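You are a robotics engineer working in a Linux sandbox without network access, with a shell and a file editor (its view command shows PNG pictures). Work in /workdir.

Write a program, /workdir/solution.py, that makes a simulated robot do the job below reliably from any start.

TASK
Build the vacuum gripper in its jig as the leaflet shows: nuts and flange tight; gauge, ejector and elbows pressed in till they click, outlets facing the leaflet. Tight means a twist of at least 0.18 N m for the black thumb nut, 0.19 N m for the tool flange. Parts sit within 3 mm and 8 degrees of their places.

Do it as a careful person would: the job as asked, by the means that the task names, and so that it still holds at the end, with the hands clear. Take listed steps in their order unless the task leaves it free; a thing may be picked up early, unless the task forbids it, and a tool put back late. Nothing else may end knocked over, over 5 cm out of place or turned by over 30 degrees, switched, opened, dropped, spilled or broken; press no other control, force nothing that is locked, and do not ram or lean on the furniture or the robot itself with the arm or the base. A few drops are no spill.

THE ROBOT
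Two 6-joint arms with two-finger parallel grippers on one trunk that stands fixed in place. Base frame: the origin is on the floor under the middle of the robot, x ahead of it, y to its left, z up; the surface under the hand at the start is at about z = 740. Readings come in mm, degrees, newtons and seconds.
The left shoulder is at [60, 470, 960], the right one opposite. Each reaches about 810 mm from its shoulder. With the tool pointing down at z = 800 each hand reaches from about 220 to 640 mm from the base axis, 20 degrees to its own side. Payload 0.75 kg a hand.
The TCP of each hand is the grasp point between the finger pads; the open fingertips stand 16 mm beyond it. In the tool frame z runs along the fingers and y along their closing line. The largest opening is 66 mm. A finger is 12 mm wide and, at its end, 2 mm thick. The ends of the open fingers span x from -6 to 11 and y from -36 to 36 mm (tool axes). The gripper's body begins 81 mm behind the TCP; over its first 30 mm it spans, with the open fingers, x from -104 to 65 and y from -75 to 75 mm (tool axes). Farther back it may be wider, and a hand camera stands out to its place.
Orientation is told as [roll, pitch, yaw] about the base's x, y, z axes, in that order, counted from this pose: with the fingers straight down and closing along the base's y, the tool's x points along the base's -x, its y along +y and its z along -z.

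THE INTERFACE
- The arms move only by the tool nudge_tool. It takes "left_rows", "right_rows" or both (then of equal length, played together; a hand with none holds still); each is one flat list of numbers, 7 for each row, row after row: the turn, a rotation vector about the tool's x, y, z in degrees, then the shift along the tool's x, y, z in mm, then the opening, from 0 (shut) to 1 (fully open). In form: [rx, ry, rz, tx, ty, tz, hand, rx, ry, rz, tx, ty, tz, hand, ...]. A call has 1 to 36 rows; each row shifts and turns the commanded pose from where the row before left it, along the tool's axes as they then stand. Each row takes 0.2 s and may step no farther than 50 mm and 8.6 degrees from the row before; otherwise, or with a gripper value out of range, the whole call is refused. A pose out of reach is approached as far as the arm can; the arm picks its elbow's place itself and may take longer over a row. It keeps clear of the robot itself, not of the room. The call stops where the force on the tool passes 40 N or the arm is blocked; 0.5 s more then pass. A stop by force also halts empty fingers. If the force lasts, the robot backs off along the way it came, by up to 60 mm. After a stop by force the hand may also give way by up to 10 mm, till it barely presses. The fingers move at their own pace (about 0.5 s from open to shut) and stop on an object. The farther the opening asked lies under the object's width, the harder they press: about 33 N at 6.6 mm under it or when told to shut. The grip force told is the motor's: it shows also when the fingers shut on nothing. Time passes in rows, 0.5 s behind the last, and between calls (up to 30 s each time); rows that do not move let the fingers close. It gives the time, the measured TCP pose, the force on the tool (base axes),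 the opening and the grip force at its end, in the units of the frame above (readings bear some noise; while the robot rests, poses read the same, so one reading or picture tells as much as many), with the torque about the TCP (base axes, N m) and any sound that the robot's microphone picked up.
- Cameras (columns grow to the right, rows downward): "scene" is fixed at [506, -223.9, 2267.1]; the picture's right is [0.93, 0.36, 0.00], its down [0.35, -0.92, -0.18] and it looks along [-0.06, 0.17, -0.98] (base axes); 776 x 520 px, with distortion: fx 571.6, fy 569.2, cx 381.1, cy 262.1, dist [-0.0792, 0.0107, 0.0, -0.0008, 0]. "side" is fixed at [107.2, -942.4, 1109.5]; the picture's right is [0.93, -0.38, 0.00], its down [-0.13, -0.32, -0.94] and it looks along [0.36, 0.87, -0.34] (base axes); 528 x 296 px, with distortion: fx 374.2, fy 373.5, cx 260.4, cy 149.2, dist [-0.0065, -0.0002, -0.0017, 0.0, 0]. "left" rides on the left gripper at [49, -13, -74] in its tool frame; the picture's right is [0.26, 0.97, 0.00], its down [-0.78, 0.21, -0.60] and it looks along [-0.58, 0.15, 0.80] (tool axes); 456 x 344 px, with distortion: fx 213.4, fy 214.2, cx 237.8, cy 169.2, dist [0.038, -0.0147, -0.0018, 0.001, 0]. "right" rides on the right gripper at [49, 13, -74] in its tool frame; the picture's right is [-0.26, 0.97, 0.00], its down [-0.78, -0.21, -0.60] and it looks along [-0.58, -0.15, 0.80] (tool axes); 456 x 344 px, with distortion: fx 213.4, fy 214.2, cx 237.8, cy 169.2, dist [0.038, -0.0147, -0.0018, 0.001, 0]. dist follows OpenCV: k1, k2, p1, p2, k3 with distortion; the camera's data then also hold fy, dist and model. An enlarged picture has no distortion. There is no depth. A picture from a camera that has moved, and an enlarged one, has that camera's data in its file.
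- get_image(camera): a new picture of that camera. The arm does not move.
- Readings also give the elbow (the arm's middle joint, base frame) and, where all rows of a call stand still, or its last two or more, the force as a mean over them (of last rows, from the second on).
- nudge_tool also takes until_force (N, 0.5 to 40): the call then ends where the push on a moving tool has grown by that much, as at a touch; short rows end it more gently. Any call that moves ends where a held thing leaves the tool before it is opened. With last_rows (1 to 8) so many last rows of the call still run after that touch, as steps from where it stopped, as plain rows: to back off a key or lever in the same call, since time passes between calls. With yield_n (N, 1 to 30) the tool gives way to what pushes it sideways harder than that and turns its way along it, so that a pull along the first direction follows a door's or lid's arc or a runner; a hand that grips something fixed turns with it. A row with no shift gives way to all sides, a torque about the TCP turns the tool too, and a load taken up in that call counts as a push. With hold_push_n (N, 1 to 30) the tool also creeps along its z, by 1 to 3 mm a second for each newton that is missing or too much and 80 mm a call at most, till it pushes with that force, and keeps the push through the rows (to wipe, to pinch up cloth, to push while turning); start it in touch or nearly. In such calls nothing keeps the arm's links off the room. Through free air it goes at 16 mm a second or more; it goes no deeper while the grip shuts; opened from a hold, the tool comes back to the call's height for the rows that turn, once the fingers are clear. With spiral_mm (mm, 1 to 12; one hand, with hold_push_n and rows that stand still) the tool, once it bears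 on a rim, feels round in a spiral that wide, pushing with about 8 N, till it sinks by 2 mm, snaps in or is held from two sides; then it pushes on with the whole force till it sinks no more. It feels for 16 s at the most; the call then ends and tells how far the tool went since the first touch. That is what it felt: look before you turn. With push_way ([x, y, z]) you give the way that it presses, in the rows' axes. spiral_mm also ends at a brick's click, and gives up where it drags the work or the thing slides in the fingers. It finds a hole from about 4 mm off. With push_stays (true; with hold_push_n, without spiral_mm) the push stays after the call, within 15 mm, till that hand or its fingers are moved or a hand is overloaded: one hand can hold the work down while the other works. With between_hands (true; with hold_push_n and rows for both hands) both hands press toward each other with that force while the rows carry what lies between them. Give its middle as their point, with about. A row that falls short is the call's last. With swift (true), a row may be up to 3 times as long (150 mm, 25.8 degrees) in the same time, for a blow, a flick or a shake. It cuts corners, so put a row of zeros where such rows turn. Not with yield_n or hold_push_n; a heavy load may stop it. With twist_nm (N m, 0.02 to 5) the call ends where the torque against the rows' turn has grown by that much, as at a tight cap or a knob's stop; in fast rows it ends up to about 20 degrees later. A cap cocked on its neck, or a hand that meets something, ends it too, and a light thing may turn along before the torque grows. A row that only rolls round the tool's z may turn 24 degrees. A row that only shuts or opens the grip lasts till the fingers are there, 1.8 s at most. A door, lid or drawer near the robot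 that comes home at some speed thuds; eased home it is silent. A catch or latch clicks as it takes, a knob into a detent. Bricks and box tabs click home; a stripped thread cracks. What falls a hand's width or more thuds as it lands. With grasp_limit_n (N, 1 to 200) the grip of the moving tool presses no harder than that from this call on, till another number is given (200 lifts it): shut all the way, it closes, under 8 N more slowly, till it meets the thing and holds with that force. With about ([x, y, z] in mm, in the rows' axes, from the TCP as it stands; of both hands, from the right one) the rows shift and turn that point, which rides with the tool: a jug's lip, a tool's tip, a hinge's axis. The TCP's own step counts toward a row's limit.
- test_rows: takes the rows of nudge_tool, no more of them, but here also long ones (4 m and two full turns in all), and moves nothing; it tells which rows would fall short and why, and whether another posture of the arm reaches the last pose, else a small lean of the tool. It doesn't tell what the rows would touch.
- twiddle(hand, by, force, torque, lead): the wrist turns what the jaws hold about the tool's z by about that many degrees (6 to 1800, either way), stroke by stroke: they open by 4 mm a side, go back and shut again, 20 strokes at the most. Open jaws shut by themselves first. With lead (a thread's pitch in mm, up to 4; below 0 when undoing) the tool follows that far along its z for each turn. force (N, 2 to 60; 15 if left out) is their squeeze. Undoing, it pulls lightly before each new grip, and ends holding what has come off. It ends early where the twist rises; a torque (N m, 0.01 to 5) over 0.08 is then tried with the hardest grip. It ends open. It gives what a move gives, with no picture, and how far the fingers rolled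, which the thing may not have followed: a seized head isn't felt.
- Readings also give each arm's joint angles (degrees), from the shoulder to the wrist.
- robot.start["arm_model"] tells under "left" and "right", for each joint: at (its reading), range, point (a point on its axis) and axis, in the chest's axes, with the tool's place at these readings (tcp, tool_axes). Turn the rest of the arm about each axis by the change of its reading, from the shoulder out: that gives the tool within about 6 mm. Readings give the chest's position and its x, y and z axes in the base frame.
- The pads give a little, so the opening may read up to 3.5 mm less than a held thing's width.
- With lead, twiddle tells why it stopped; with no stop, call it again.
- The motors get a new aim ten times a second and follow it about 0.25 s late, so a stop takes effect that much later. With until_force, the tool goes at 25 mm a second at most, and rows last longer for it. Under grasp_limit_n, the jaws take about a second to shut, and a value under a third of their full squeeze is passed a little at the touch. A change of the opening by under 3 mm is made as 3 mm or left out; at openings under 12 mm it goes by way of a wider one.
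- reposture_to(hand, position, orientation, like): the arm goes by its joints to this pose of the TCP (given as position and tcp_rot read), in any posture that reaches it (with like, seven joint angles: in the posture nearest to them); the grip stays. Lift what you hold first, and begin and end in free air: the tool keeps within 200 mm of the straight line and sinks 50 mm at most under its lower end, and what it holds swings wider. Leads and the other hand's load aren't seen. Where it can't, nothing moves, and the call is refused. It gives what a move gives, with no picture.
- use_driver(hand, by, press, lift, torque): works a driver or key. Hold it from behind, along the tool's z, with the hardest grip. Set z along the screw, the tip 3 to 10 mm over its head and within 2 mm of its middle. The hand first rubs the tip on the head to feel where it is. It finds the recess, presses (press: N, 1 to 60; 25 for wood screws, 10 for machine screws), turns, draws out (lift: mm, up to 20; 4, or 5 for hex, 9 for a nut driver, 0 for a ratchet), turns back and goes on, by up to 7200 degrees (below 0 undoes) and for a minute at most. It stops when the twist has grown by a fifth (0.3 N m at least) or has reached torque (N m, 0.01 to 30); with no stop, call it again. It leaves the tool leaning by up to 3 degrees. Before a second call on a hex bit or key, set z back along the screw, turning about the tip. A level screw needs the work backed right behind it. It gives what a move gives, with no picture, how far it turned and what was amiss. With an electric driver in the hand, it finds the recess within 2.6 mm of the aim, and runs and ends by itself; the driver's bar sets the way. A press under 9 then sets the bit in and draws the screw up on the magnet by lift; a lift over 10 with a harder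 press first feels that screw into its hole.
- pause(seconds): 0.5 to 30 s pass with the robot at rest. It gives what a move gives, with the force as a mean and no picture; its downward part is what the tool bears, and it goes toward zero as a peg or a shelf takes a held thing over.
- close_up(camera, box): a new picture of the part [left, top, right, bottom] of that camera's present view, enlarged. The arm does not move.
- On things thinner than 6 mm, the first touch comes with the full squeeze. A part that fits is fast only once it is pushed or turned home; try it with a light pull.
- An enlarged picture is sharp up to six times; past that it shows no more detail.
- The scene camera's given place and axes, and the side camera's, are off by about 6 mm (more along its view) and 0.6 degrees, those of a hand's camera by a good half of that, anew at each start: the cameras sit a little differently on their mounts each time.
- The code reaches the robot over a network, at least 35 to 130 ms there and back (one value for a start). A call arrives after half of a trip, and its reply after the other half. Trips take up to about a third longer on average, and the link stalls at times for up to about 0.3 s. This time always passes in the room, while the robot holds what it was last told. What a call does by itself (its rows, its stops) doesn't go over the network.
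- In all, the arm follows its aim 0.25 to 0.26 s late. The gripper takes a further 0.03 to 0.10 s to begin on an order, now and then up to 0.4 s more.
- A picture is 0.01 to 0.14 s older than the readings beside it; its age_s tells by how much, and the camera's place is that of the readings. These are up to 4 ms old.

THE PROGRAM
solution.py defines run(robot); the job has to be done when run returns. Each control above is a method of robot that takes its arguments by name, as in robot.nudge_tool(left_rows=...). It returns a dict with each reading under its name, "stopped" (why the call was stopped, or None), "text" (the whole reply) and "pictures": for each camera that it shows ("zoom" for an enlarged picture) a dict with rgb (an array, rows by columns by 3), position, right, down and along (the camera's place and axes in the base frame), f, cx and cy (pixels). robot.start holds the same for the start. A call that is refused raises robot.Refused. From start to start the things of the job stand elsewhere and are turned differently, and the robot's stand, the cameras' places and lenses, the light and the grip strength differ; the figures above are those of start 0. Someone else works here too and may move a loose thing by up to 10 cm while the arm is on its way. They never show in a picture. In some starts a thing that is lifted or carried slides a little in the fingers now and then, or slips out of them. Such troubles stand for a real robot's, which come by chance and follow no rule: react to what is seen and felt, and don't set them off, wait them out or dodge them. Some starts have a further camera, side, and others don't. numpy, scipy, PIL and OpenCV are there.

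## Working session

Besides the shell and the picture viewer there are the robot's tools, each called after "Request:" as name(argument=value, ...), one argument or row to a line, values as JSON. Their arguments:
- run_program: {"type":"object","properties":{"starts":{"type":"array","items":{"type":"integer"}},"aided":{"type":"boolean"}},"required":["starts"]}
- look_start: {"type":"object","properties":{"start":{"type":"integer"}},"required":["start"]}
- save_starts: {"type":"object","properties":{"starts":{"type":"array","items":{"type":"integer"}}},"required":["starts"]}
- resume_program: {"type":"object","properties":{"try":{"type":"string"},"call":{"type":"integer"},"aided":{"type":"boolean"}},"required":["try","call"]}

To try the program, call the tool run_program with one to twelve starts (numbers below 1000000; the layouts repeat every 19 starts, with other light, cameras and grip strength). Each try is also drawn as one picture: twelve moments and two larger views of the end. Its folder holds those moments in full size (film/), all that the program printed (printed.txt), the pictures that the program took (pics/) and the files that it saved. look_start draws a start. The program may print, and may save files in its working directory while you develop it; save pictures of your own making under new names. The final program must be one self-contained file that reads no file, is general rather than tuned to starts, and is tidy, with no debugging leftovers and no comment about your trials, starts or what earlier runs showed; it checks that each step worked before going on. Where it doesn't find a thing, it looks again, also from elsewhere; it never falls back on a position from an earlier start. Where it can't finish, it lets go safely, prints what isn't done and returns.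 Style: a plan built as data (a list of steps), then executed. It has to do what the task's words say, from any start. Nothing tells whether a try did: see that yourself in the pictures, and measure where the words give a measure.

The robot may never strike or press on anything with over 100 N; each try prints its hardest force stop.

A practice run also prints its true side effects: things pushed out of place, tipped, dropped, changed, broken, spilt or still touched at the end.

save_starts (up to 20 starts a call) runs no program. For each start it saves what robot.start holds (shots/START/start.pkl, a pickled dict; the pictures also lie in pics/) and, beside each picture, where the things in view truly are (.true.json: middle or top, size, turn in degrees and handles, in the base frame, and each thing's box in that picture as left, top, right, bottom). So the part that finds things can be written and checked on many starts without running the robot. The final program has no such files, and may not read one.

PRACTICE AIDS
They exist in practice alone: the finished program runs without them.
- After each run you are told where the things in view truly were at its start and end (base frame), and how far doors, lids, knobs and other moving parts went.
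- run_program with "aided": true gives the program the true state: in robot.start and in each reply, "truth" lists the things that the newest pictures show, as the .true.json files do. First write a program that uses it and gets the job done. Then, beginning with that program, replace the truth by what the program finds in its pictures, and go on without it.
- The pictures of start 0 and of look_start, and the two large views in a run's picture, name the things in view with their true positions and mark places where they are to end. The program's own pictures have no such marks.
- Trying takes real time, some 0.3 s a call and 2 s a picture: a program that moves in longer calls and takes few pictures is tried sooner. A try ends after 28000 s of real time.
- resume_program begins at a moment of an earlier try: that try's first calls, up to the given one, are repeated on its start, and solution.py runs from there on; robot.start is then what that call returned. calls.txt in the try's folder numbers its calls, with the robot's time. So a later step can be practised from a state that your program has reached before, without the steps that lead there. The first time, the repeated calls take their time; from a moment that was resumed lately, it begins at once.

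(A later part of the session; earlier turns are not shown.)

```bash
cd /workdir; cat src/c_vision.py src/d_survey.py
```

```text
# ---------------------------------------------------------------------------- pictures

def tone(rgb):
    """Brightness and two colour differences."""
    mix = np.array([[1 / 3, 1.2, -0.6], [1 / 3, -1.2, -0.6], [1 / 3, 0.0, 1.2]], np.float32)
    return np.asarray(rgb, np.float32) @ mix


class View:
    """A picture and the camera that took it."""

    def __init__(self, rgb, T, focal, centre, distortion=(0, 0, 0, 0, 0)):
        self.rgb, self.T = rgb, T
        self.focal, self.centre = np.array(focal, float), np.array(centre, float)
        self.distortion = np.array(distortion, float)
        self.size = np.array(rgb.shape[1::-1])
        self.tones = None

    @classmethod
    def of(cls, picture):
        axes = np.array([picture['right'], picture['down'], picture['along']], float).T
        T = pose(Rotation.from_matrix(axes).as_matrix(), picture['position'] - BENCH)
        return cls(picture['rgb'], T, (picture['f'], picture.get('fy', picture['f'])),
                   (picture['cx'], picture['cy']), picture.get('dist', np.zeros(5)))

    @property
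    def eye(self):
        return self.T[:3, 3]

    def project(self, points):
        local = (np.asarray(points, float) - self.eye) @ self.T[:3, :3]
        x, y = (local[..., i] / np.maximum(local[..., 2], 1.0) for i in (0, 1))
        k1, k2, p1, p2, k3 = self.distortion
        r = np.minimum(x * x + y * y, 2.5)
        gain = 1 + r * (k1 + r * (k2 + r * k3))
        bent = np.stack([x * gain + 2 * p1 * x * y + p2 * (r + 2 * x * x),
                         y * gain + 2 * p2 * x * y + p1 * (r + 2 * y * y)], -1)
        return bent * self.focal + self.centre

    def rays(self, pixels):
        flat = (np.asarray(pixels, float).reshape(-1, 2) - self.centre) / self.focal
        if self.distortion.any() and len(flat):
            flat = cv2.undistortPoints(flat[:, None], np.eye(3), self.distortion)[:, 0]
        return unit(np.c_[flat, np.ones(len(flat))] @ self.T[:3, :3].T)

    def on_plane(self, pixels, height=0.0):
        rays = self.rays(pixels)
        return self.eye + rays * (height - self.eye[2]) / np.minimum(rays[:, 2:], -1e-3)

    def scale(self, point):
        """Pixels for each mm at that point."""
        return self.focal[0] / max((point - self.eye) @ self.T[:3, 2], 20.0)

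    def holds(self, pixels, margin=3):
        return ((pixels > margin) & (pixels < self.size - 1 - margin)).all(-1)

    def balance(self, bench_colour):
        """Scales the colours so that the bench top gets its reference colour."""
        self.gain = np.float32(np.array(BEIGE) / np.maximum(bench_colour, 20))
        self.tones = cv2.GaussianBlur(tone(self.rgb * self.gain), (0, 0), 0.7)

    def expect(self, colours):
        """The tones that these colours take in this picture."""
        return tone(np.minimum(colours, 255 * self.gain))

    def sample(self, pixels, image=None):
        grid = np.asarray(pixels, np.float32).reshape(len(pixels), -1, 2)
        image = self.tones if image is None else image
        values = cv2.remap(image, grid[..., 0], grid[..., 1], cv2.INTER_LINEAR, borderMode=cv2.BORDER_REPLICATE)
        return values.reshape(pixels.shape[:-1] + (3,))


def cast(eye, rays, things):
    """For each ray: how far it goes, the colour it meets and the index of that thing (-1: the bench)."""
    depth = np.where(rays[:, 2] < -1e-3, -eye[2] / np.minimum(rays[:, 2], -1e-3), 1e6)
    colour = np.tile(np.array(BEIGE, float), (len(rays), 1))
    owner = np.full(len(rays), -1)
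    for index, thing in enumerate(things):
        origin, ways = carry(inverse(thing.T), eye), rays @ thing.T[:3, :3]
        offsets = thing.shape.centres - origin
        near = (ways @ offsets.T > 0) & ((offsets ** 2).sum(1) - (ways @ offsets.T) ** 2 < thing.shape.radii ** 2)
        for k in np.flatnonzero(near.any(0)):
            solid, chosen = thing.shape.solids[k], np.flatnonzero(near[:, k])
            slope = ways[chosen] @ solid.normals.T
            reach = (solid.offsets - solid.normals @ origin) / np.where(abs(slope) < 1e-9, 1e-9, slope)
            entries = np.where(slope < 0, reach, -np.inf)
            entry = entries.max(1)
            hit = (entry > 0) & (entry < np.where(slope >= 0, reach, np.inf).min(1)) & (entry < depth[chosen])
            upward = solid.normals[entries[hit].argmax(1)] @ thing.T[2, :3]
            chosen = chosen[hit]
            depth[chosen], owner[chosen] = entry[hit], index
            colour[chosen] = solid.side + (solid.top - solid.side) * np.maximum(upward, -0.3)[:, None]
    return depth, colour, owner


@dataclass
class Outline:
    """Points on the visible edges of a thing (in its frame), with their normals and contrasts in a picture."""
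    points: np.ndarray
    pixels: np.ndarray
    normals: np.ndarray
    contrasts: np.ndarray


def outline(view, thing, others, most=400):
    shape = thing.shape
    eye = carry(inverse(thing.T), view.eye)
    facing = ((eye - shape.edge_ends[:, :1]) * shape.edge_normals).sum(-1) > 0
    ends = shape.edge_ends[(facing[:, 0] != facing[:, 1]) | (facing.all(1) & shape.edge_sharp)]
    tips = view.project(carry(thing.T, ends))
    lengths = norm(ends[:, 1] - ends[:, 0]) * (view.holds(tips, -view.size[0]).any(1))
    total = np.r_[0, np.cumsum(lengths)]
    count = int(np.clip(total[-1] * view.scale(thing.T[:3, 3]) / 2.5, 20, most))
    along = (np.arange(count) + 0.5) / count * total[-1]
    which = np.clip(np.searchsorted(total, along) - 1, 0, len(ends) - 1)
    ways = unit(ends[which, 1] - ends[which, 0])
    points = ends[which, 0] + ways * (along - total[which])[:, None]
    placed = carry(thing.T, points)
    pixels = view.project(placed)
    normals = unit(view.project(carry(thing.T, points + 0.05 * ways)) - pixels)[:, ::-1] * [1, -1]
    keep = view.holds(pixels)
    points, placed, pixels, normals = points[keep], placed[keep], pixels[keep], normals[keep]
    sides = np.r_[pixels + 1.2 * normals, pixels - 1.2 * normals, pixels]
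    depth, colour, _ = cast(view.eye, view.rays(sides), [thing, *others])
    ahead, behind, _ = np.split(view.expect(colour), 3)
    beyond = (depth - np.tile(norm(placed - view.eye), 3)).reshape(3, -1)
    leeway = 3 + 4 / view.scale(thing.middle)
    keep = (beyond[2] > -0.8) & (beyond[:2].min(0) > -leeway) & (norm(ahead - behind) > 22)
    return Outline(points[keep], pixels[keep], normals[keep], (ahead - behind)[keep])


def match_edges(view, line, reach):
    """Searches along each normal for the expected contrast; gives the offsets and which were found."""
    spacing = max(0.5, reach / 10)
    steps = np.arange(-np.ceil(reach / spacing) - 2, np.ceil(reach / spacing) + 3) * spacing
    strip = view.sample(line.pixels[:, None] + steps[:, None] * line.normals[:, None])
    rise = (strip[:, 2:] - strip[:, :-2]) / (2 * spacing)
    slope = (rise * unit(line.contrasts)[:, None]).sum(-1)
    before, here, after = slope[:, :-2], slope[:, 1:-1], slope[:, 2:]
    steps, enough = steps[2:-2], 1.5 + 0.03 * norm(line.contrasts)[:, None]
    peaks = (here >= before) & (here > after) & (here > enough) & (here > 0.4 * norm(rise[:, 1:-1]))
    merit = peaks * np.minimum(here, 5 * enough) * np.exp(-(steps / reach) ** 2)
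    pick = np.arange(len(merit)), merit.argmax(1)
    bend = np.minimum(before[pick] - 2 * here[pick] + after[pick], -1e-6)
    offsets = steps[pick[1]] + spacing * np.clip(0.5 * (before[pick] - after[pick]) / bend, -1, 1)
    return offsets, merit[pick] > 0


def slide_outline(view, line, reach):
    """The shift in the picture, up to reach pixels, that lays an outline best on the picture's edges."""
    spacing = max(1.0, reach / 16)
    blurred = cv2.GaussianBlur(view.tones, (0, 0), 0.7 * spacing)
    steps = np.arange(-reach, reach + 0.1, spacing)
    shifts = np.stack(np.meshgrid(steps, steps), -1).reshape(-1, 2)
    few = slice(None, None, len(line.pixels) // 150 + 1)
    spots, across = line.pixels[few, None] + shifts, spacing * line.normals[few, None]
    rise = view.sample(spots + across, blurred) - view.sample(spots - across, blurred)
    agree = (rise * unit(line.contrasts[few])[:, None]).sum(-1) / (norm(rise) + 12)
    merit = (agree * view.holds(spots)).mean(0) * (1 - 0.08 * (norm(shifts) / reach) ** 2)
    return shifts[merit.argmax()], merit.max()


@dataclass
class Fit:
    """A measured pose, the share of the outline that was found and the information about its twist."""
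    T: np.ndarray
    share: float = 0.0
    count: int = 0
    information: np.ndarray = None


def track(views, thing, others, spread, frame=None, search=0.0, reach=2.5):
    """Fits the pose of a thing to its edges in the pictures.

    spread tells how far it may be off, as a twist in frame (at its middle, with the world's axes,
    unless given). search is how far to look for it first, reach how far to look for each edge.
    """
    frame = shift(*thing.middle) if frame is None else frame
    spread, local = np.array(spread, float), inverse(frame) @ thing.T
    placed = lambda twist: frame @ from_twist(twist) @ local
    twist, fit = np.zeros(6), Fit(thing.T)
    for stage in ([search] if search else []) + [reach, 0.6 * reach, 0.4 * reach, 0.0, 0.0]:
        rough = bool(search) and stage == search
        search, moved, data, count = 0.0, thing.at(placed(twist)), [], 0
        for view in views:
            line = outline(view, moved, others)
            if len(line.points) < 8:
                continue
            window = max(max(stage, 0.7) * view.scale(moved.middle), 2.0)
            if rough:
                offsets = line.normals @ slide_outline(view, line, window)[0]
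                found, window = np.ones(len(offsets), bool), 4.0
            else:
                offsets, found = match_edges(view, line, window)
            count += len(found)
            data.append((view, line.points[found], line.normals[found],
                         (line.pixels * line.normals).sum(1)[found] + offsets[found], np.full(found.sum(), window)))
        if sum(len(item[1]) for item in data) < 8:
            return Fit(thing.T)
        windows = np.concatenate([item[4] for item in data])

        def misfit(twist):
            T = placed(twist)
            return np.concatenate([(view.project(carry(T, points)) * normals).sum(1) - aims
                                   for view, points, normals, aims, _ in data])

        errors = misfit(twist)
        slopes = np.stack([misfit(twist + 0.01 * e) - errors for e in np.eye(6)], 1) / 0.01
        step = np.zeros(6)
        for width in (1.0, 0.5, 0.3, 0.25):
            weights = 1 / (1 + ((errors + slopes @ step) / (width * windows)) ** 2) / (0.25 * windows) ** 2
            weights *= min(1.0, 40 / len(weights))
            information = slopes.T @ (slopes * weights[:, None])
            step = -np.linalg.solve(information + np.diag(spread ** -2), slopes.T @ (weights * errors) + twist / spread ** 2)
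        twist = twist + step
        fit = Fit(placed(twist), (abs(errors + slopes @ step) < 0.6 * windows).sum() / count, count, information)
    return fit

# ---------------------------------------------------------------------------- the map from the scene camera

AREA = (150.0, 950.0), (-740.0, 740.0)
GRAIN = 0.7


def overhead(eye, rgb=None):
    """A view straight down from that place that covers the working area."""
    (near, far), (right, left) = AREA
    if rgb is None:
        rgb = np.zeros((int((far - near) / GRAIN), int((left - right) / GRAIN), 3), np.uint8)
    axes = np.array([[0, -1, 0], [-1, 0, 0], [0, 0, -1]])
    return View(rgb, pose(axes, eye), [eye[2] / GRAIN] * 2, ((left - eye[1]) / GRAIN, (far - eye[0]) / GRAIN))


def stitch(tiles):
    """Joins enlarged pictures of one camera into an overhead view."""
    view = overhead(tiles[0].eye)
    total, weights = np.zeros(view.rgb.shape, np.float32), np.zeros(view.rgb.shape[:2], np.float32)
    for tile in tiles:
        corners = np.array([[0, 0], [1, 0], [1, 1], [0, 1]]) * (tile.size - 1)
        warp = cv2.getPerspectiveTransform(np.float32(corners), np.float32(view.project(tile.on_plane(corners))))
        ramps = [np.minimum(np.arange(n), np.arange(n)[::-1]) for n in tile.size]
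        weight = cv2.warpPerspective(np.float32(np.minimum(ramps[0], ramps[1][:, None])), warp, view.size)
        total += cv2.warpPerspective(tile.rgb, warp, view.size) * weight[..., None]
        weights += weight
    view.rgb = np.uint8(total / np.maximum(weights, 1e-3)[..., None] + 0.5)
    middle = view.project([(x, y, 0) for x in range(280, 680, 10) for y in range(-560, 560, 10)])
    view.balance(np.median(view.sample(middle, view.rgb), 0))
    return view


def scan(robot):
    """Takes enlarged scene pictures over the whole working area and joins them."""
    scene = View.of(robot.start['pictures']['scene'])
    grid = [(x, y, 0) for x in np.linspace(*AREA[0], 30) for y in np.linspace(*AREA[1], 50)]
    pixels = scene.project(grid)
    pixels = pixels[scene.holds(pixels, 0)]
    size = scene.size / np.clip(1 / (GRAIN * scene.scale(np.array([450.0, 0, 0]))), 2, 6)
    low, high = np.maximum(pixels.min(0) - 4, 0), np.minimum(pixels.max(0) + 4, scene.size)
    starts = [np.linspace(a, b - s, int(np.ceil((b - a - s) / (0.92 * s))) + 1) for a, b, s in zip(low, high, size)]
    tiles = []
    for corner in itertools.product(*starts):
        if (abs(pixels - corner - size / 2) < size / 2).all(1).any():
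            window = [float(value) for value in (*corner, *(corner + size))]
            tiles.append(View.of(robot.close_up(camera='scene', box=window)['pictures']['zoom']))
    return stitch(tiles)


def render(view, things, pixels):
    _, colour, owner = cast(view.eye, view.rays(pixels), things)
    return view.expect(colour).reshape(pixels.shape[:2] + (3,)), owner.reshape(pixels.shape[:2])


def find_large(view, kind, yaws, known, centre=(480, 0)):
    """Finds a large flat thing anywhere in an overhead view by its whole look."""
    step, shape = 5, SHAPES[kind]
    image = cv2.resize(view.tones, None, fx=1 / step, fy=1 / step, interpolation=cv2.INTER_AREA)
    for thing in known:
        covered = cv2.convexHull(np.int32(view.project(carry(thing.T, thing.shape.corners)) / step))
        cv2.fillConvexPoly(image, covered, tone(BEIGE).tolist())
    image = np.clip(image - tone(BEIGE), -70, 70)
    margin, found = 40, []
    image = cv2.copyMakeBorder(image, *[margin] * 4, cv2.BORDER_CONSTANT)
    for yaw in yaws:
        thing = Thing(kind, shape, shift(*centre) @ turn('z', yaw))
        corners = view.project(carry(thing.T, shape.corners))
        low, high = corners.min(0) - 4 * step, corners.max(0) + 4 * step
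        grid = np.stack(np.meshgrid(*(np.arange(a, b, step / 2) for a, b in zip(low, high))), -1)
        look = cv2.resize(render(view, [thing], grid)[0], None, fx=0.5, fy=0.5, interpolation=cv2.INTER_AREA)
        look = np.clip(look - tone(BEIGE), -70, 70)
        mask = cv2.dilate(np.float32(norm(look) > 5), np.ones((7, 7)))
        product = cv2.matchTemplate(image, look, cv2.TM_CCORR)
        power = cv2.matchTemplate((image ** 2).sum(-1), mask, cv2.TM_CCORR) + 100 * mask.sum()
        _, likeness, _, corner = cv2.minMaxLoc(product / np.sqrt(power * (look ** 2).sum()))
        moved = (np.array(corner) - margin + 0.25) * step - low
        way = np.diff(view.on_plane([low, low + moved], shape.middle[2]), axis=0)[0]
        found.append((likeness, thing.at(shift(*way) @ thing.T)))
    fits = []
    for _, thing in sorted(found, key=lambda item: -item[0])[:3]:
        fits.append(track([view], thing, known, (10, 10, 0.01, 0.01, 0.01, 5), reach=12))
        fits[-1] = track([view], thing.at(fits[-1].T), known, (3, 3, 0.01, 0.01, 0.01, 2))
    best = max(fits, key=lambda fit: fit.share * fit.count)
    return Thing(kind, shape, best.T), best


def find_bar(view, known):
    """Finds the bar and tells its ends apart by the two coloured rings."""
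    bar, fit = find_large(view, 'bar', range(0, 360, 4), known)
    rings = [view.sample(view.project(carry(bar.T @ shift(0, y, 20), drum(20, (0, 0.1), BLUE).corners)))[:, 2].mean()
             for y in (90, -90)]
    return bar.at(bar.T @ turn('z', 0 if rings[0] > rings[1] else 180)), fit


# Each colour, with the most glare that is expected on it.
PALETTE = {BEIGE: 0.0, BLACK: 0.45, DARK: 0.3, GREY: 0.3, LIGHT: 0.2, WHITE: 0.2, METAL: 0.2, GREEN: 0.35,
           BLUE: 0.3, ORANGE: 0.3, BRASS: 0.7, NAVY: 0.2, BROWN: 0.3}
# In glare, little but its bolt holes shows of the flange from afar.
DRILLED = Shape(*SHAPES['flange'].solids, *(spot(5.6, 52, BLACK, at) for at in itertools.product((-12.4, 12.4), repeat=2)))


class Survey:
    """Explains an overhead view, thing by thing. costs tells for each colour how badly it fits each pixel."""

    def __init__(self, view):
        self.view = view
        small = cv2.resize(view.rgb, None, fx=0.5, fy=0.5, interpolation=cv2.INTER_AREA)
        seen = cv2.erode(np.uint8(small.max(-1) > 0), np.ones((5, 5))) > 0
        ratios = small * view.gain / BEIGE
        bare = (np.ptp(ratios, axis=-1) < 0.11 * ratios.mean(-1)) & (abs(ratios.mean(-1) - 0.9) < 0.35)
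        bare = cv2.morphologyEx(np.uint8(bare), cv2.MORPH_OPEN, np.ones((11, 11)))
        rim = max(cv2.findContours(bare, cv2.RETR_EXTERNAL, cv2.CHAIN_APPROX_SIMPLE)[0], key=cv2.contourArea)
        bench = cv2.fillConvexPoly(np.zeros(bare.shape, np.uint8), cv2.convexHull(rim), 1)
        last_row = int(np.median([np.flatnonzero(column)[-1] for column in bare.T if column.any()]))
        bench[last_row:] = 0
        self.bench = (cv2.erode(bench, np.ones((5, 5))) > 0) & seen
        self.near_edge = view.on_plane([(view.size[0] / 2, 2 * last_row)])[0, 0]
        light = cv2.blur(ratios.mean(-1) * bare, (91, 91)) + 1e-3
        light /= cv2.blur(np.float32(bare), (91, 91)) + 1e-3
        levels = np.minimum(small * view.gain / light[..., None] // 5, 63).astype(int)
        levels, index = np.unique(levels.reshape(-1, 3) @ [4096, 64, 1], return_inverse=True)
        tones = tone(np.stack([levels // 4096, levels // 64 % 64, levels % 64], -1) * 5 + 2.5) * [0.6, 1, 1]
        self.costs = {}
        for colour, most in PALETTE.items():
            least = np.full(len(levels), 30.0)
            for shade, glare in itertools.product(np.arange(0.45, 1.06, 0.05), np.linspace(0, most, 8)):
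                look = view.expect(shade * np.array(colour) + 255 * glare) * [0.6, 1, 1]
                least = np.minimum(least, norm(tones - look) + 15 * glare + 12 * abs(shade - 1))
            self.costs[colour] = np.float32(least[index].reshape(bare.shape))
        self.unexplained = self.costs[BEIGE] * self.bench
        self.things = []

    def paint(self, thing, corner=(0, 0), size=None):
        """For each colour of a thing, a mask of where it shows."""
        colours = list({solid.colour: 0 for solid in thing.shape.solids})
        canvas = np.zeros(self.bench.shape if size is None else size[::-1], np.uint8)
        for solid in sorted(thing.shape.solids, key=lambda solid: carry(thing.T, solid.corners)[:, 2].max()):
            pixels = (self.view.project(carry(thing.T, solid.corners)) - 0.5) / 2 - corner
            cv2.fillConvexPoly(canvas, cv2.convexHull(np.int32(16 * pixels + 0.5)), 1 + colours.index(solid.colour), shift=4)
        return {colour: canvas == 1 + k for k, colour in enumerate(colours)}

    def accept(self, thing, margin=3):
        """Adds a thing; its pixels are explained from now on."""
        self.things.append(thing)
        for colour, mask in self.paint(thing).items():
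            mask = cv2.dilate(np.uint8(mask), np.ones((margin, margin))) > 0
            self.unexplained[mask] = np.minimum(self.unexplained, self.costs[colour] * (thing.kind != 'leaflet'))[mask]

    def find_leaflet(self):
        """The wedge that covers the most of what is not bench, beyond the work."""
        foreign = cv2.morphologyEx(np.uint8(self.unexplained > 20), cv2.MORPH_CLOSE, np.ones((5, 5)))
        merit = cv2.resize(np.float32(foreign - 0.5) * self.bench, None, fx=0.25, fy=0.25, interpolation=cv2.INTER_AREA)
        margin, best = 60, (-np.inf, None)
        merit = cv2.copyMakeBorder(merit, *[margin] * 4, cv2.BORDER_CONSTANT)
        place = np.array([700.0, 0.0, 0.0])
        for yaws in (range(-45, 46, 5), range(-45, 46), range(-45, 46)):
            best = -np.inf, None
            for yaw in yaws:
                leaflet = Thing('leaflet', SHAPES['leaflet'], shift(*place) @ turn('z', yaw))
                pixels = self.view.project(carry(leaflet.T, leaflet.shape.corners)) / 8
                low = pixels.min(0)
                wedge = cv2.fillConvexPoly(np.zeros(np.int32(np.ptp(pixels, axis=0))[::-1] + 2, np.float32),
                                           cv2.convexHull(np.int32(pixels - low + 0.5)), 1)
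                _, covered, _, corner = cv2.minMaxLoc(cv2.matchTemplate(merit, wedge, cv2.TM_CCORR))
                way = np.diff(self.view.on_plane([8 * low, 8 * (np.array(corner) - margin + 0.5)]), axis=0)[0]
                best = max(best, (covered, leaflet.at(shift(*way) @ leaflet.T)), key=lambda item: item[0])
            place = best[1].T[:3, 3]
        return best[1]

    def match(self, thing, reach):
        """Slides a thing by up to reach pixels to where it explains the most; gives that gain and the thing there."""
        pixels = (self.view.project(carry(thing.T, thing.shape.corners)) - 0.5) / 2
        corner = np.int32(pixels.min(0)) - 1
        size = np.int32(pixels.max(0)) + 2 - corner
        centre = [float(value) for value in corner + (size - 1) / 2]
        window = lambda image: cv2.getRectSubPix(image, (size + 2 * reach).tolist(), centre)
        gain = sum(cv2.matchTemplate(window(self.unexplained) - window(self.costs[colour]), np.float32(mask), cv2.TM_CCORR)
                   for colour, mask in self.paint(thing, corner, size).items())
        _, best, _, at = cv2.minMaxLoc(gain)
        way = np.diff(self.view.on_plane([2 * corner, 2 * (corner + at - reach)], thing.middle[2]), axis=0)[0]
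        return best, thing.at(shift(*way) @ thing.T)

    def candidates(self, kind, count):
        """The likeliest poses for parts of a kind."""
        shape, fold = (DRILLED, 4) if kind == 'flange' else (SHAPES[kind], FOLDS[kind])
        masks, found = self.paint(Thing(kind, shape, shift(450) @ RESTS[kind][0])), []
        hints = sum(np.sqrt(mask.sum()) * cv2.GaussianBlur(np.maximum(self.unexplained - self.costs[colour] - 4, 0), (0, 0), 7)
                    for colour, mask in masks.items())
        for _ in range(count + 4):
            pixel = cv2.minMaxLoc(hints)[3]
            cv2.circle(hints, pixel, 20, 0, -1)
            place = self.view.on_plane([2 * np.array(pixel)], 15)[0] * [1, 1, 0]
            for rest in RESTS[kind]:
                tried = [self.match(Thing(kind, shape, shift(*place) @ turn('z', yaw) @ rest), 16)
                         for yaw in range(0, 360 // fold if abs(rest[2, 2]) > 0.99 else 360, 15)]
                found += [thing for gain, thing in sorted(tried, key=lambda item: -item[0])[:2] if gain > 0]
        return found

    def find_parts(self, wanted):
        """Finds up to so many parts of each kind, the plainest first."""
        pool, wanted = [], dict(wanted)
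        for kind, count in wanted.items():
            for thing in self.candidates(kind, count) if count else []:
                fit = track([self.view], thing, self.things, (2, 2, 0.01, 0.01, 0.01, 6), reach=3)
                usual = abs(thing.T[2, 2] - RESTS[kind][0][2, 2]) < 0.1
                if fit.share > 0.35:
                    pool.append((fit.share * (1.0 if usual else 0.85), thing.at(fit.T)))
        found = []
        while pool:
            merits = [share ** 2 * (self.match(thing, 1)[0] + 500 * share) for share, thing in pool]
            if max(merits) < 300:
                break
            share, part = pool[int(np.argmax(merits))]
            self.accept(part)
            part.shape = SHAPES[part.kind]
            found.append(part)
            wanted[part.kind] -= 1
            pool = [item for item in pool if wanted[item[1].kind] and norm(item[1].middle[:2] - part.middle[:2]) > 17]
        return found + (self.find_parts(wanted) if found else [])


def bedded(part, plates):
    """The part as it comes to rest, tipped if need be, on the bench and on these flat things."""
    dots = np.vstack([np.linspace(a, b, int(norm(b - a) / 2.5) + 2) for a, b in part.shape.edge_ends])
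    tips = np.array(list(itertools.product(range(-40, 41, 4), repeat=2)))
    centre = carry(part.T, part.shape.skin.mean(0))
    poses = shift(*centre) @ turn('x', tips[:, 0]) @ turn('y', tips[:, 1]) @ shift(*-centre) @ part.T
    points = np.array([carry(T, dots) for T in poses])
    lifts = -points[..., 2]
    for plate in plates:
        *half, height = plate.shape.solids[0].corners.max(0)
        lifts = np.where((abs(carry(inverse(plate.T), points)[..., :2]) < half).all(-1), height - points[..., 2], lifts)
    best = (lifts.max(1) + 0.02 * norm(tips)).argmin()
    return shift(z=lifts[best].max()) @ poses[best]


def gap_between(thing, others, limit):
    points = carry(thing.T, thing.shape.skin)
    return clearance(points, np.zeros(len(points)), others, limit)


def is_round(thing):
    """Whether a turn about the vertical leaves the thing alike."""
    return FOLDS.get(thing.kind) == 24 and abs(thing.T[2, 2]) > 0.9
```

```bash
cd /workdir; cat src/f_planner.py src/h_routes.py; cat dev/rig2.py dev/sh.py; cat solution.py; cat dev/dry.py dev/dryall.sh
```

```text
# ---------------------------------------------------------------------------- grasps and regrasps

@dataclass(eq=False)
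class Grasp:
    """The hand's pose in a part's frame, the part's width between the fingers and a cost for a poor hold."""
    hand: np.ndarray
    width: float
    cost: float = 0.0

    def opening(self, spare):
        return min(self.width + spare, OPEN)


def fan(centre, way, width, depth, leans, cost=0.0, frame=np.eye(4)):
    """Grasps from above, leaning about one closing line, whose fingertips pass the centre by depth."""
    line = frame @ shift(*centre) @ turn('z', way)
    return [Grasp(line @ turn('y', lean) @ DOWN @ shift(*[0, 0, depth] - TIP), width, cost) for lean in leans]


def both_ways(centre, way, *rest):
    return fan(centre, way, *rest) + fan(centre, way + 180, *rest)


def from_the_sides(x, z, way, width, depth, cost, rolls=(0,)):
    """Grasps of a fitting that lies on either side, maybe rolled about its stem."""
    return [grasp for side in (-1, 1) for roll in rolls
            for grasp in both_ways((x, side * z, 0), way, width, depth, LEANS[:9], cost, turn('z', roll) @ turn('x', side * 90))]


LEANS = (0, -12, 12, -22, 22, -33, 33, -45, 45, -56, 56)
SIDEWAYS = (-90, -70, -56, -48, -40, -32, 32, 40, 48, 56, 70, 90)
UPENDING = (-135, -124, -90, -70, 70, 90, 124, 135)
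GRASPS = {
    'plunger': [grasp for way in range(0, 90, 15) for grasp in fan((0, 0, 72), way, 10, 3, LEANS)],
    'spring': fan((0, 0, 18), 0, 20.6, 3, LEANS + UPENDING[2:6]),
    'nut': fan((-2, 0, 8.5), 0, 27.5, 2, LEANS[:1]) + fan((0, 0, 9), 0, 27.5, 2, LEANS[1:]) + fan((0, 0, 7), 0, 27.5, 1, UPENDING),
    'flange': fan((-2, 0, 45), 0, 50, 3, LEANS[:1]) + fan((0, 0, 46), 0, 50, 3, LEANS[1:]) + fan((0, 0, 26), 0, 26, 3, UPENDING),
    'gauge': fan((0, 0, 36), 0, 40, 3, LEANS + UPENDING),
    'ejector': (both_ways((0, 0, 28), 0, 20, 4, LEANS + UPENDING) + both_ways((11, 0, 28), 90, 58, 3, SIDEWAYS + UPENDING[::7], 0.3)
                + from_the_sides(-11.5, 26, 0, 28, 3, 0.3) + from_the_sides(11.5, 26, 0, 28, 3, 0.3)
                + from_the_sides(28, 28, 0, 14, 2, 0.8)),
    'elbow': (both_ways((0, 0, 27), 0, 18, 3, LEANS) + both_ways((8.5, 0, 29), 90, 35, 2, SIDEWAYS, 0.3)
              + from_the_sides(17, 29, 0, 15, 2, 0.6) + from_the_sides(0, 15, 90, 18, 2, 0.5, (0, -20, 20))
              + from_the_sides(0, 19, 0, 38, 2, 1.0)),
    'bar': both_ways((0, 0, 10), 90, 40, 3, LEANS),
}


def feasible(kind, grasps):
    """The grasps in which the open gripper is clear of the part itself."""
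    part = Thing(kind, SHAPES[kind], np.eye(4))
    return [grasp for grasp in grasps if clearance(*Arm.balls([grasp.hand], grasp.opening(7)), [part]) > 1]


GRASPS = {kind: feasible(kind, grasps) for kind, grasps in GRASPS.items()}
END_GRASPS = feasible('bar', [grasp for y in (-160, -112, -67, 67, 112, 160) for grasp in both_ways((0, y, 11), 90, 40, 3, LEANS)])
HOVER, HOP_COST = 55.0, 2.5


@dataclass
class Hop:
    """One carry: an arm takes the part, as it is at start, by a grasp and sets it down at end."""
    arm: Arm
    grasp: Grasp
    start: np.ndarray
    end: np.ndarray
    last: bool


def on_the_bar(T):
    return T[..., 2, 3] > 60


def approach(hand, rise):
    """Poses of the hand on its way down, in along its fingers and up."""
    ways = (0, 0), (0, 12), (0, 30), (0, HOVER), (30, HOVER), (65, HOVER), (15, 0), (45, 0), (rise, 0)
    return np.array([shift(z=up) @ hand @ shift(z=-back) for up, back in ways])


class Stations:
    """The cost of holding a part at each of some places, for each of its like turns, each grasp and each arm.

    Collisions are only looked for where a route would use a hold.
    """

    def __init__(self, kind, places, arms, things, rise=45.0, costs=0.0, grasps=None):
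        self.grasps, self.things, self.rise, self.arms = grasps or GRASPS[kind], things, rise, arms
        self.poses = np.array(places)[:, None] @ turn('z', np.arange(FOLDS[kind]) * 360 / FOLDS[kind])
        hands = self.poses[:, :, None] @ np.array([grasp.hand for grasp in self.grasps])
        self.costs = np.full(hands.shape[:3] + (len(arms),), np.inf)
        self.checked = np.zeros(hands.shape[:3], bool)
        slopes = hands[..., 2, :3]
        usable = (slopes[..., 2] < -0.54) & (abs(slopes[..., 1]) < 0.45) & (slopes @ TIP + hands[..., 2, 3] > 3)
        lean = np.degrees(np.arccos(np.clip(-slopes[..., 2], -1, 1)))
        gaze = np.degrees(np.arccos(np.clip(slopes @ [0.5, 0.0, -0.86], -1, 1)))
        basic = 0.5 * (lean / 45) ** 2 + 6 * slopes[..., 1] ** 2 + (np.maximum(gaze - 55, 0) / 25) ** 2
        basic += np.reshape(costs, (-1, 1, 1)) + [grasp.cost for grasp in self.grasps]
        hands = hands[usable]
        for index, arm in enumerate(arms):
            strains = [strain(arm.joints_for(T)) for T in (hands, hands @ shift(z=-HOVER), shift(z=rise) @ hands)]
            tried = sum((norm(hands[:, :3, 3] - T[:3, 3]) < 40) & ((hands * T)[:, :3, :3].sum((1, 2)) > 2.85) for T in arm.mishaps)
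            self.costs[..., index][usable] = basic[usable] + np.max(strains, 0) + tried
        self.least = self.costs.min(1)

    def confirm(self, place, grasp, side):
        """Tells whether the cheapest hold of this sort keeps its cost; gives the part's pose for it as well."""
        like = self.costs[place, :, grasp, side].argmin()
        entry, T = (place, like, grasp), self.poses[place, like]
        if self.checked[entry]:
            return True, T
        hands, opening = approach(T @ self.grasps[grasp].hand, self.rise), self.grasps[grasp].opening(7)
        centres, radii = Arm.balls(hands, opening)
        gap = min(clearance(centres, radii, self.things, 14.0), 3 * (centres[:, 2] - radii).min())
        gaps = np.array([min(gap, 4 + arm.body_room(arm.joints_for(hands), opening)) for arm in self.arms])
        extra = np.where(gaps < 1.5, np.inf, 3 * (1 - gaps / 14) ** 3)
        self.checked[entry], self.costs[entry] = True, self.costs[entry] + extra
        self.least[place] = self.costs[place].min(0)
        return extra[side] == 0, T


def cheapest_route(start, goal, relays, aside):
    """The cheapest list of (stations, place, grasp, arm), two for each carry, with its cost."""
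    holding = start.least[0]
    trail = [(holding, None)]
    for hop in range(5 if relays else 0):
        arriving = (relays.least + holding).reshape(len(relays.least), -1)
        arriving[on_the_bar(relays.poses[:, 0]) & aside & (hop == 0)] = np.inf
        leaving = relays.least + arriving.min(1)[:, None, None] + HOP_COST
        holding = leaving.min(0)
        trail.append((holding, (leaving.argmin(0), arriving.argmin(1))))
    totals = np.array([goal.least + holding for holding, _ in trail])
    totals[:int(aside)] = np.inf
    hops, place, *hold = np.unravel_index(totals.argmin(), totals.shape)
    route = [(goal, place, *hold)]
    for _, (places, holds) in trail[hops:0:-1]:
        place = places[tuple(hold)]
        route.append((relays, place, *hold))
        hold = np.unravel_index(holds[place], holding.shape)
        route.append((relays, place, *hold))
    return [(start, 0, *hold)] + route[::-1], totals.min()


def find_route(start, goal, relays=None, aside=False):
    """The cheapest route that is free of collisions, as a list of hops, with its cost. If aside, it first goes to the bench."""
    while True:
        route, cost = cheapest_route(start, goal, relays, aside)
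        if cost == np.inf:
            return [], cost
        results = [stations.confirm(*hold) for stations, *hold in route]
        if all(kept for kept, _ in results):
            return [Hop(start.arms[route[k][3]], start.grasps[route[k][2]], results[k][1], results[k + 1][1], k + 2 == len(route))
                    for k in range(0, len(route), 2)], cost


def cheapest_place(stations, side):
    """The best pose on the bench for a part that an arm holds in the stations' only grasp."""
    while stations:
        costs = np.where(on_the_bar(stations.poses[:, 0]), np.inf, stations.least[:, 0, side])
        if costs.min() == np.inf:
            break
        kept, T = stations.confirm(costs.argmin(), 0, side)
        if kept:
            return T
    raise Trouble('no free place')

# ---------------------------------------------------------------------------- finding ways for the parts

class Router(Cell):
    """Plans how each part gets to its place."""

    def bench_at(self, step, part):
        """The things, besides the part, that will stand on the bench when its step comes."""
        index = PLACINGS.index(step)
        gone = {earlier.kind for earlier in PLACINGS[:index]} - {step.kind}
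        return [thing for thing in self.besides(part, *self.placed.values()) if thing.kind not in gone] + self.foreseen(PLACINGS[:index])

    def lanes(self):
        """The bar, as long as it is loose, slid along its length to either side."""
        return [bar.at(bar.T @ shift(y=y)) for bar in self.loose('bar') for y in (-380, 380)]

    def relays(self, part, step, things, grasps=None):
        """The places where a part can be set down for a new grip."""
        kind, shape = part.kind, part.shape
        usual = RESTS[kind][:2 if kind in ('ejector', 'elbow') else 1]
        upended = all(abs(part.T[2, :3] @ rest[2, :3] - 1) > 0.15 for rest in usual)
        rests = [(rest, 1.0 if kind in ('flange', 'gauge') else 0.0) for rest in usual]
        rests += [(RESTS[kind][1], 2.0)] if upended and kind in ('nut', 'flange', 'gauge') else []
        obstacles = things + self.foreseen(other for other in PLACINGS if other not in self.placed)
        obstacles += [] if kind == 'bar' else self.lanes()
        reach = np.array([20.0 if kind == 'bar' else norm(carry(usual[0], shape.corners)[:, :2]).max()])
        spots = [np.array([x, y, 0.0]) for x in range(230, 620, 32) for y in range(-450, 451, 45) if x > self.near_edge + 55]
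        gaps = [clearance(spot[None] + 6 * UP, reach, obstacles, 70.0) for spot in spots]
        places = [(shift(*spot) @ turn('z', yaw) @ rest, cost + (1 - gap / 70) ** 2 + norm(spot - self.jig.T[:3, 3]) / 2000)
                  for spot, gap in zip(spots, gaps) if gap > 14 for rest, cost in rests
                  for yaw in range(0, 360 // FOLDS[kind] if rest[2, 2] > 0.9 else 360, 30)]
        if kind == 'bar':
            places = [(T, cost) for T, cost in places
                      if gap_between(part.at(T), things, 16) > 15 and carry(T, shape.corners)[:, 0].min() > self.near_edge]
        if kind in ('ejector', 'elbow'):
            ports = [self.goal(later) @ shift(z=SEATS[kind].loose) @ turn('z', yaw)
                     for later in PLACINGS[PLACINGS.index(step):] for yaw in range(0, 360, 20)]
            places += [(T, 1.0) for T in ports if gap_between(part.at(T), [thing for thing in things if thing.kind != 'bar'], 7) > 6]
        return Stations(kind, [T for T, _ in places], self.arms, things, 45.0, [cost for _, cost in places], grasps) if places else None

    def route(self, parts, step, around=None, aside=False):
        """The cheapest way for one of these parts to the step's place: its cost, the part and the hops."""
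        seat, starts, options = SEATS[step.kind], [], []
        for part in parts:
            start = Stations(part.kind, [part.T], self.arms, self.besides(part) if around is None else around)
            goal = Stations(part.kind, [shift(z=seat.loose) @ self.goal(step)], self.arms, self.bench_at(step, part),
                            seat.entry + 25 - seat.loose)
            starts.append((part, start, goal))
            hops, cost = find_route(start, goal, aside=aside)
            options.append((cost, part, hops))
        if min(cost for cost, _, _ in options) > HOP_COST + 0.3:
            for part, start, goal in starts:
                relays = self.relays(part, step, list({*self.besides(part), *self.bench_at(step, part)}))
                hops, cost = find_route(start, goal, relays, aside)
                options.append((cost, part, hops))
        return min(options, key=lambda option: option[0])

    def slide(self, bar, step):
        """The cheapest way for the bar that begins with pulls along its length: its cost and these pulls."""
        others, ends = self.besides(bar), []
        for way in (-50, 50):
            along = (bar.at(bar.T @ shift(y=way * k)) for k in range(1, 9))
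            ends += itertools.takewhile(lambda end: gap_between(end, others, 10) > 4 and abs(end.T[1, 3]) < 500, along)
        if not ends:
            return np.inf, []
        onward = [self.route([end], step, others)[0] + norm(end.middle - bar.middle) / 400 for end in ends]
        start, relays, goal = (Stations('bar', [end.T for end in places], self.arms, others, 20.0, costs, END_GRASPS)
                               for places, costs in (([bar], 0.0), (ends, 0.0), (ends, onward)))
        hops, cost = find_route(start, goal, relays)
        return cost + HOP_COST, hops

"""dev harness: logs, overlays, checkpoints."""
import dv, traceback, os, functools
from dv import *
LOG=open('out.txt','w');SHEET=[];RB=[None];VERB=set()
def log(*a): print(*a,file=LOG,flush=True)
class Proxy:
    def __init__(s,robot): s._r=robot;s.start=robot.start;s.Refused=robot.Refused;s.calls=0;s.t=0;s.tr=[];RB[0]=s
    def __getattr__(s,n):
        f=getattr(s._r,n)
        def g(**k):
            r=f(**k);s.calls+=1;s.t=r.get('t',s.t);s.last=r
            extra=[l for l in r['text'].splitlines() if not l.startswith(('t:','left_','right_','chest','left joints','right joints','stops so far'))] if n not in('get_image','close_up') else []
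            if extra: log('    [%d %s]'%(s.calls,n),' | '.join(extra)[:200])
            return r
        return g
def pic(im,txt):
    os.makedirs('ov',exist_ok=True);cv2.imwrite('ov/%d.jpg'%len(SHEET),label(im,'%d %s'%(len(SHEET),txt))[...,::-1]);SHEET.append(0)
_track=dv.track;REC=[True];LAST=[]
def rtrack(views,thing,others,*a,**k):
    f=_track(views,thing,others,*a,**k)
    if REC[0]:
        t=thing.at(f.T);c=a[1][:3,3] if thing.kind=='work' else thing.middle;d=to_twist(shift(*-c)@f.T@inverse(thing.T)@shift(*c))
        log('    #%d %s %s %.2f n%d'%(len(SHEET),sys._getframe(1).f_code.co_name,thing.kind,f.share,f.count),d.round(1))
        pic(show(views[0],[t],others),'%s %.2f'%(thing.kind,f.share))
        if 'views' in VERB or f.share<.55: pickle.dump((views[0].rgb,{k:v for k,v in views[0].__dict__.items() if k not in('rgb','tones')},(thing.kind,thing.T),[(o.kind,o.T) for o in others],a,k),open('ov/%d.pkl'%(len(SHEET)-1),'wb'))
    return f
dv.track=rtrack
def wrap_(cls,name,before=None,after=None,quiet=False):
    f=getattr(cls,name)
    @functools.wraps(f)
    def g(s,*a,**k):
        if before: before(s,*a,**k)
        old=REC[0];REC[0]=old and not quiet
        try: r=f(s,*a,**k)
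        finally: REC[0]=old
        if after: after(s,r,*a,**k)
        return r
    setattr(cls,name,g)
def lean(h): return round(180-tilt(h))
def fm(a): return 'F%s M%s w%.1f'%(np.array(a.force),np.array(a.moment),a.width)
def surveyed(s,r): log('  survey c%d'%RB[0].calls,' '.join('%s(%d,%d%s)'%(t.kind[:3],*t.middle[:2],'/%d'%tilt(t.T) if tilt(t.T)>3 else '') for t in s.besides(*s.placed.values())))
wrap_(Cell,'survey',after=surveyed,quiet=True)
_scan=dv.scan
def rscan(robot):
    v=_scan(robot);pickle.dump((cv2.imencode('.jpg',v.rgb,[1,97])[1],v.eye),open('scan%d.pkl'%RB[0].calls,'wb'));return v
dv.scan=rscan
wrap_(Cell,'calibrate',after=lambda s,r,a:log('  cal',a.side,len(a.sightings),a.errors.round(1),'res %.1f'%abs(a.residuals).max()),quiet=True)
wrap_(Builder,'transfer',before=lambda s,p,h:log('  hop c%d %s %s g%d lean %d/%d from %s to %s yaw %d'%(RB[0].calls,p.kind,h.arm.side,GRASPS[p.kind].index(h.grasp),lean(h.start@h.grasp.hand),lean(h.end@h.grasp.hand),h.start[:3,3].round(),h.end[:3,3].round(),heading(h.end[:,0]))))
wrap_(Builder,'pull',before=lambda s,p,h:log('  pull',h.arm.side,lean(h.start@h.grasp.hand),h.start[:3,3].round(),h.end[:3,3].round()))
wrap_(Cell,'inspect',after=lambda s,r,a,g:log('    held',to_twist(g.hand@a.load.T).round(1),'w%.1f'%a.width))
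def lowered(a,r,goal,pt,*x):
    if sys._getframe(2).f_code.co_name!='run' or 'screw' in VERB: log('    lower c%d n%d %s left %.1f'%(RB[0].calls,RB[0].calls-a.c0,sys._getframe(2).f_code.co_name,r),a.miss(goal,pt).round(1),fm(a))
wrap_(Arm,'lower',before=lambda a,*x:setattr(a,'c0',RB[0].calls),after=lowered)
def sent(a,r,cmds,**k):
    RB[0].tr.append((RB[0].calls,a.side,sys._getframe(2).f_code.co_name,sys._getframe(3).f_code.co_name,np.array(cmds[-1])-cmds[0],a.q,a.hand,a.hand@a.load.T if a.load else None,np.r_[a.force,a.moment],a.width))
wrap_(Arm,'send',after=sent)
wrap_(Arm,'press',before=lambda a,*x:setattr(a,'c0',RB[0].calls),after=lambda a,r,*x:log('    press c%d n%d'%(RB[0].calls,RB[0].calls-a.c0),r,'Fz',[round(t[8][2]) for t in RB[0].tr if t[0]>a.c0]))
def swung(s,r,start,end,*a,**k):
    if k: s.__dict__.setdefault('lg',[]).append('%d%s:%.2f'%(start-s.yaw(end),'s' if r else '',s.twist()))
    elif abs(start-end-3)<1e-6: s.__dict__.setdefault('lg',[]).append('%.2f'%s.twist())
    if 'screw' in VERB: log('      swing %d>%d'%(start,end),s.arm.miss(s.hand_at(s.yaw(end)),s.centre).round(1),fm(s.arm))
wrap_(Screwing,'swing',after=swung)
_srun=Screwing.run
def srun(s,first,last):
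    try: return _srun(s,first,last)
    finally: log('    screw',s.arm.side,lean(s.grasp.hand),first-last,'total %d'%sum(int(x.split(':')[0].strip('s')) for x in s.__dict__.get('lg',[]) if ':' in x),' '.join(s.__dict__.get('lg',[])))
Screwing.run=srun
def save(b,name):
    rb=b.robot;b.robot=None
    for a in b.arms: a.robot=None
    pickle.dump((b,rb.calls),open(name+'.pkl','wb'));b.robot=rb
    for a in b.arms: a.robot=rb
_perform=dv.perform;STOP=[None];T0=time.time()
class Halt(Exception): pass
def rperform(b,step):
    i=PLAN.index(step);save(b,'ck%d'%i)
    if i==STOP[0]: raise Halt
    log('STEP %d %s  call %d t %.0f real %.0f'%(i,step,RB[0].calls,RB[0].t,time.time()-T0));return _perform(b,step)
dv.perform=rperform
def rprint(*a):
    e=sys.exc_info()[2];where=[f.name for f in traceback.extract_tb(e) if 'src' in f.filename][-3:] if e else ''
    print(*a);log('!!!',*a,where,'call',RB[0].calls)
dv.print=rprint
def main(robot,resume=None,stop=None,fix=None):
    robot=Proxy(robot);STOP[0]=stop
    try:
        if resume:
            b,robot.calls=pickle.load(open('/workdir/runs/%s/ck%d.pkl'%resume,'rb'));b.robot=robot
            for a in b.arms: a.robot=robot
            robot.start=pickle.load(open('/workdir/runs/%s/start.pkl'%resume[0],'rb'))
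        else: b=Builder(robot)
        pickle.dump(robot.start,open('start.pkl','wb'))
        if fix: fix(b)
        work(b,PLAN[resume[1] if resume else 0:])
    except Halt: pass
    except Exception: log(traceback.format_exc());print('EXC')
    pickle.dump(robot.tr,open('trace.pkl','wb'));log('END call %d t %.0f real %.0f'%(robot.calls,robot.t,time.time()-T0))
import sys,glob,cv2;sys.path.insert(0,'/workdir/dev')
from plt import grid
ims=[]
for a in sys.argv[1:]:
    if not a.replace('-','').isdigit(): d=glob.glob('/workdir/runs/%s*'%a.rstrip(':'))[0];continue
    for n in range(int(a.split('-')[0]),int(a.split('-')[-1])+1): ims.append(cv2.imread('%s/ov/%d.jpg'%(d,n))[...,::-1])
n=len(ims);w=456 if n<=9 else 340
grid([cv2.resize(i,(w,w*344//456),interpolation=cv2.INTER_AREA) for i in ims],min(n,3 if n<=9 else 4),'/tmp/sh.png')
import sys; sys.path.insert(0,'/workdir/dev')
from rig2 import *
def run(robot): main(robot)
import sys,os;sys.path.insert(0,'/workdir/dev')
os.environ['OMP_NUM_THREADS']=os.environ['OPENBLAS_NUM_THREADS']='1'
import dv,traceback
from off import *
W=pickle.load(open('/workdir/dev/worlds2.pkl','rb'))
class Fake:
    def __init__(s):
        s.start=pickle.load(open('/workdir/shots/0/start.pkl','rb'));s.calls=0;s.rows=0
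        s.arms={k:Arm(s,k) for k in('left','right')};s.q={k:a.q for k,a in s.arms.items()};s.cmd={k:forward(a.q-SAG) for k,a in s.arms.items()};s.w={'left':66,'right':66};s.hold=0
    def nudge_tool(s,**k):
        s.calls+=1;r=dict(s.start);r['stopped']=None;r['text']='heard: snap'
        for side,a in s.arms.items():
            rows=np.reshape(k.get(side+'_rows',[]),(-1,7));s.rows+=len(rows)
            assert len(rows)<=36,len(rows)
            for row in rows:
                s.cmd[side]=s.cmd[side]@from_twist(np.r_[row[3:6],row[:3]]);c=backward(s.cmd[side])+SAG
                if c[2]<0: print('   !! OUT OF REACH');continue
                s.q[side]=np.clip(s.q[side],c-PLAY,c+PLAY);s.w[side]=row[6]*66 or s.hold
            T=forward(s.q[side])@inverse(DOWN);r[side+'_position']=T[:3,3]+BENCH+a.shoulder;r[side+'_tcp_rot']=Rotation.from_matrix(T[:3,:3]).as_euler('xyz',degrees=True);r[side+'_width']=s.w[side]
        return r
def lean(h): return round(180-tilt(h))
class Dry(Builder):
    def measure(s,*a): pass
    def inspect(s,*a): pass
    def locate(s,arm,g): return g
    def confirm(s,*a): return 0
    def reach_for(s,arm,part,grasp,search):
        s.robot.hold=grasp.width-1.4;s.note.append('%s%d'%(arm.side[0].upper(),lean(part.T@grasp.hand)));super().reach_for(arm,part,grasp,search)
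    def route(s,*a,**k):
        r=super().route(*a,**k);s.cost=r[0];return r
    def transfer(s,part,hop):
        s.note.append('[%s %.1f'%(part.kind[:2] if s.step.action=='make_room' or part.kind!=s.step.kind else '',s.cost));s.hops+=1;r=super().transfer(part,hop)
        s.note.append(('' if hop.last else '>%d,%d%s'%(*hop.end[:2,3],'P' if hop.end[2,3]>60 else ''))+']');return r
    def pull(s,bar,hop): s.note.append(' pull%d'%(hop.end-hop.start)[1,3]);super().pull(bar,hop)
def srun(s,first,last): B.note.append('%s%d/%d'%(s.arm.side[0].upper(),lean(s.grasp.hand),first-last))
dv.Screwing.run=srun
for L in [int(a) for a in sys.argv[1:]]:
    t0=time.time();rb=Fake();B=Dry(rb);B.things=[Thing(k,SHAPES[k],T) for k,T in W[L][0]];B.jig=B.things[0];B.near_edge=W[L][1];B.hops=0;out=[]
    B.use(None)
    for step in PLAN[1:]:
        B.note=[];B.step=step;t1=time.time()
        try: getattr(B,step.action)(step)
        except Trouble as e:
            print(L,'TROUBLE',step,e,''.join(B.note),traceback.extract_tb(e.__traceback__)[-2].name);
            for a in B.arms:
                if a.load: B.things.append(a.load);a.load=None
            if step.action=='place':
                p=B.loose(step.kind)[0];p.T=B.goal(step);B.placed[step]=p
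        out.append((step.kind[:2] if step.action=='place' else step.action[0]+':')+''.join(B.note).replace('[ ','[')+('(%ds)'%(time.time()-t1) if time.time()-t1>15 else ''))
    if os.environ.get('SHORT'): out=[o for o in out if o[:2] not in('pl','sp','nu','t:','p:')]
    print(L,'hops',B.hops,'calls',rb.calls,'cpu %.0f'%(time.time()-t0),' '.join(out),flush=True)
cd /workdir
timeout 560 python3 dev/dry.py 0 2 4 6 8 10 12 14 16 18 > /tmp/d0.txt 2>&1 & timeout 560 python3 dev/dry.py 1 3 5 7 9 11 13 15 17 > /tmp/d1.txt 2>&1; wait; cat /tmp/d0.txt /tmp/d1.txt | sort -n -s -k1,1
```

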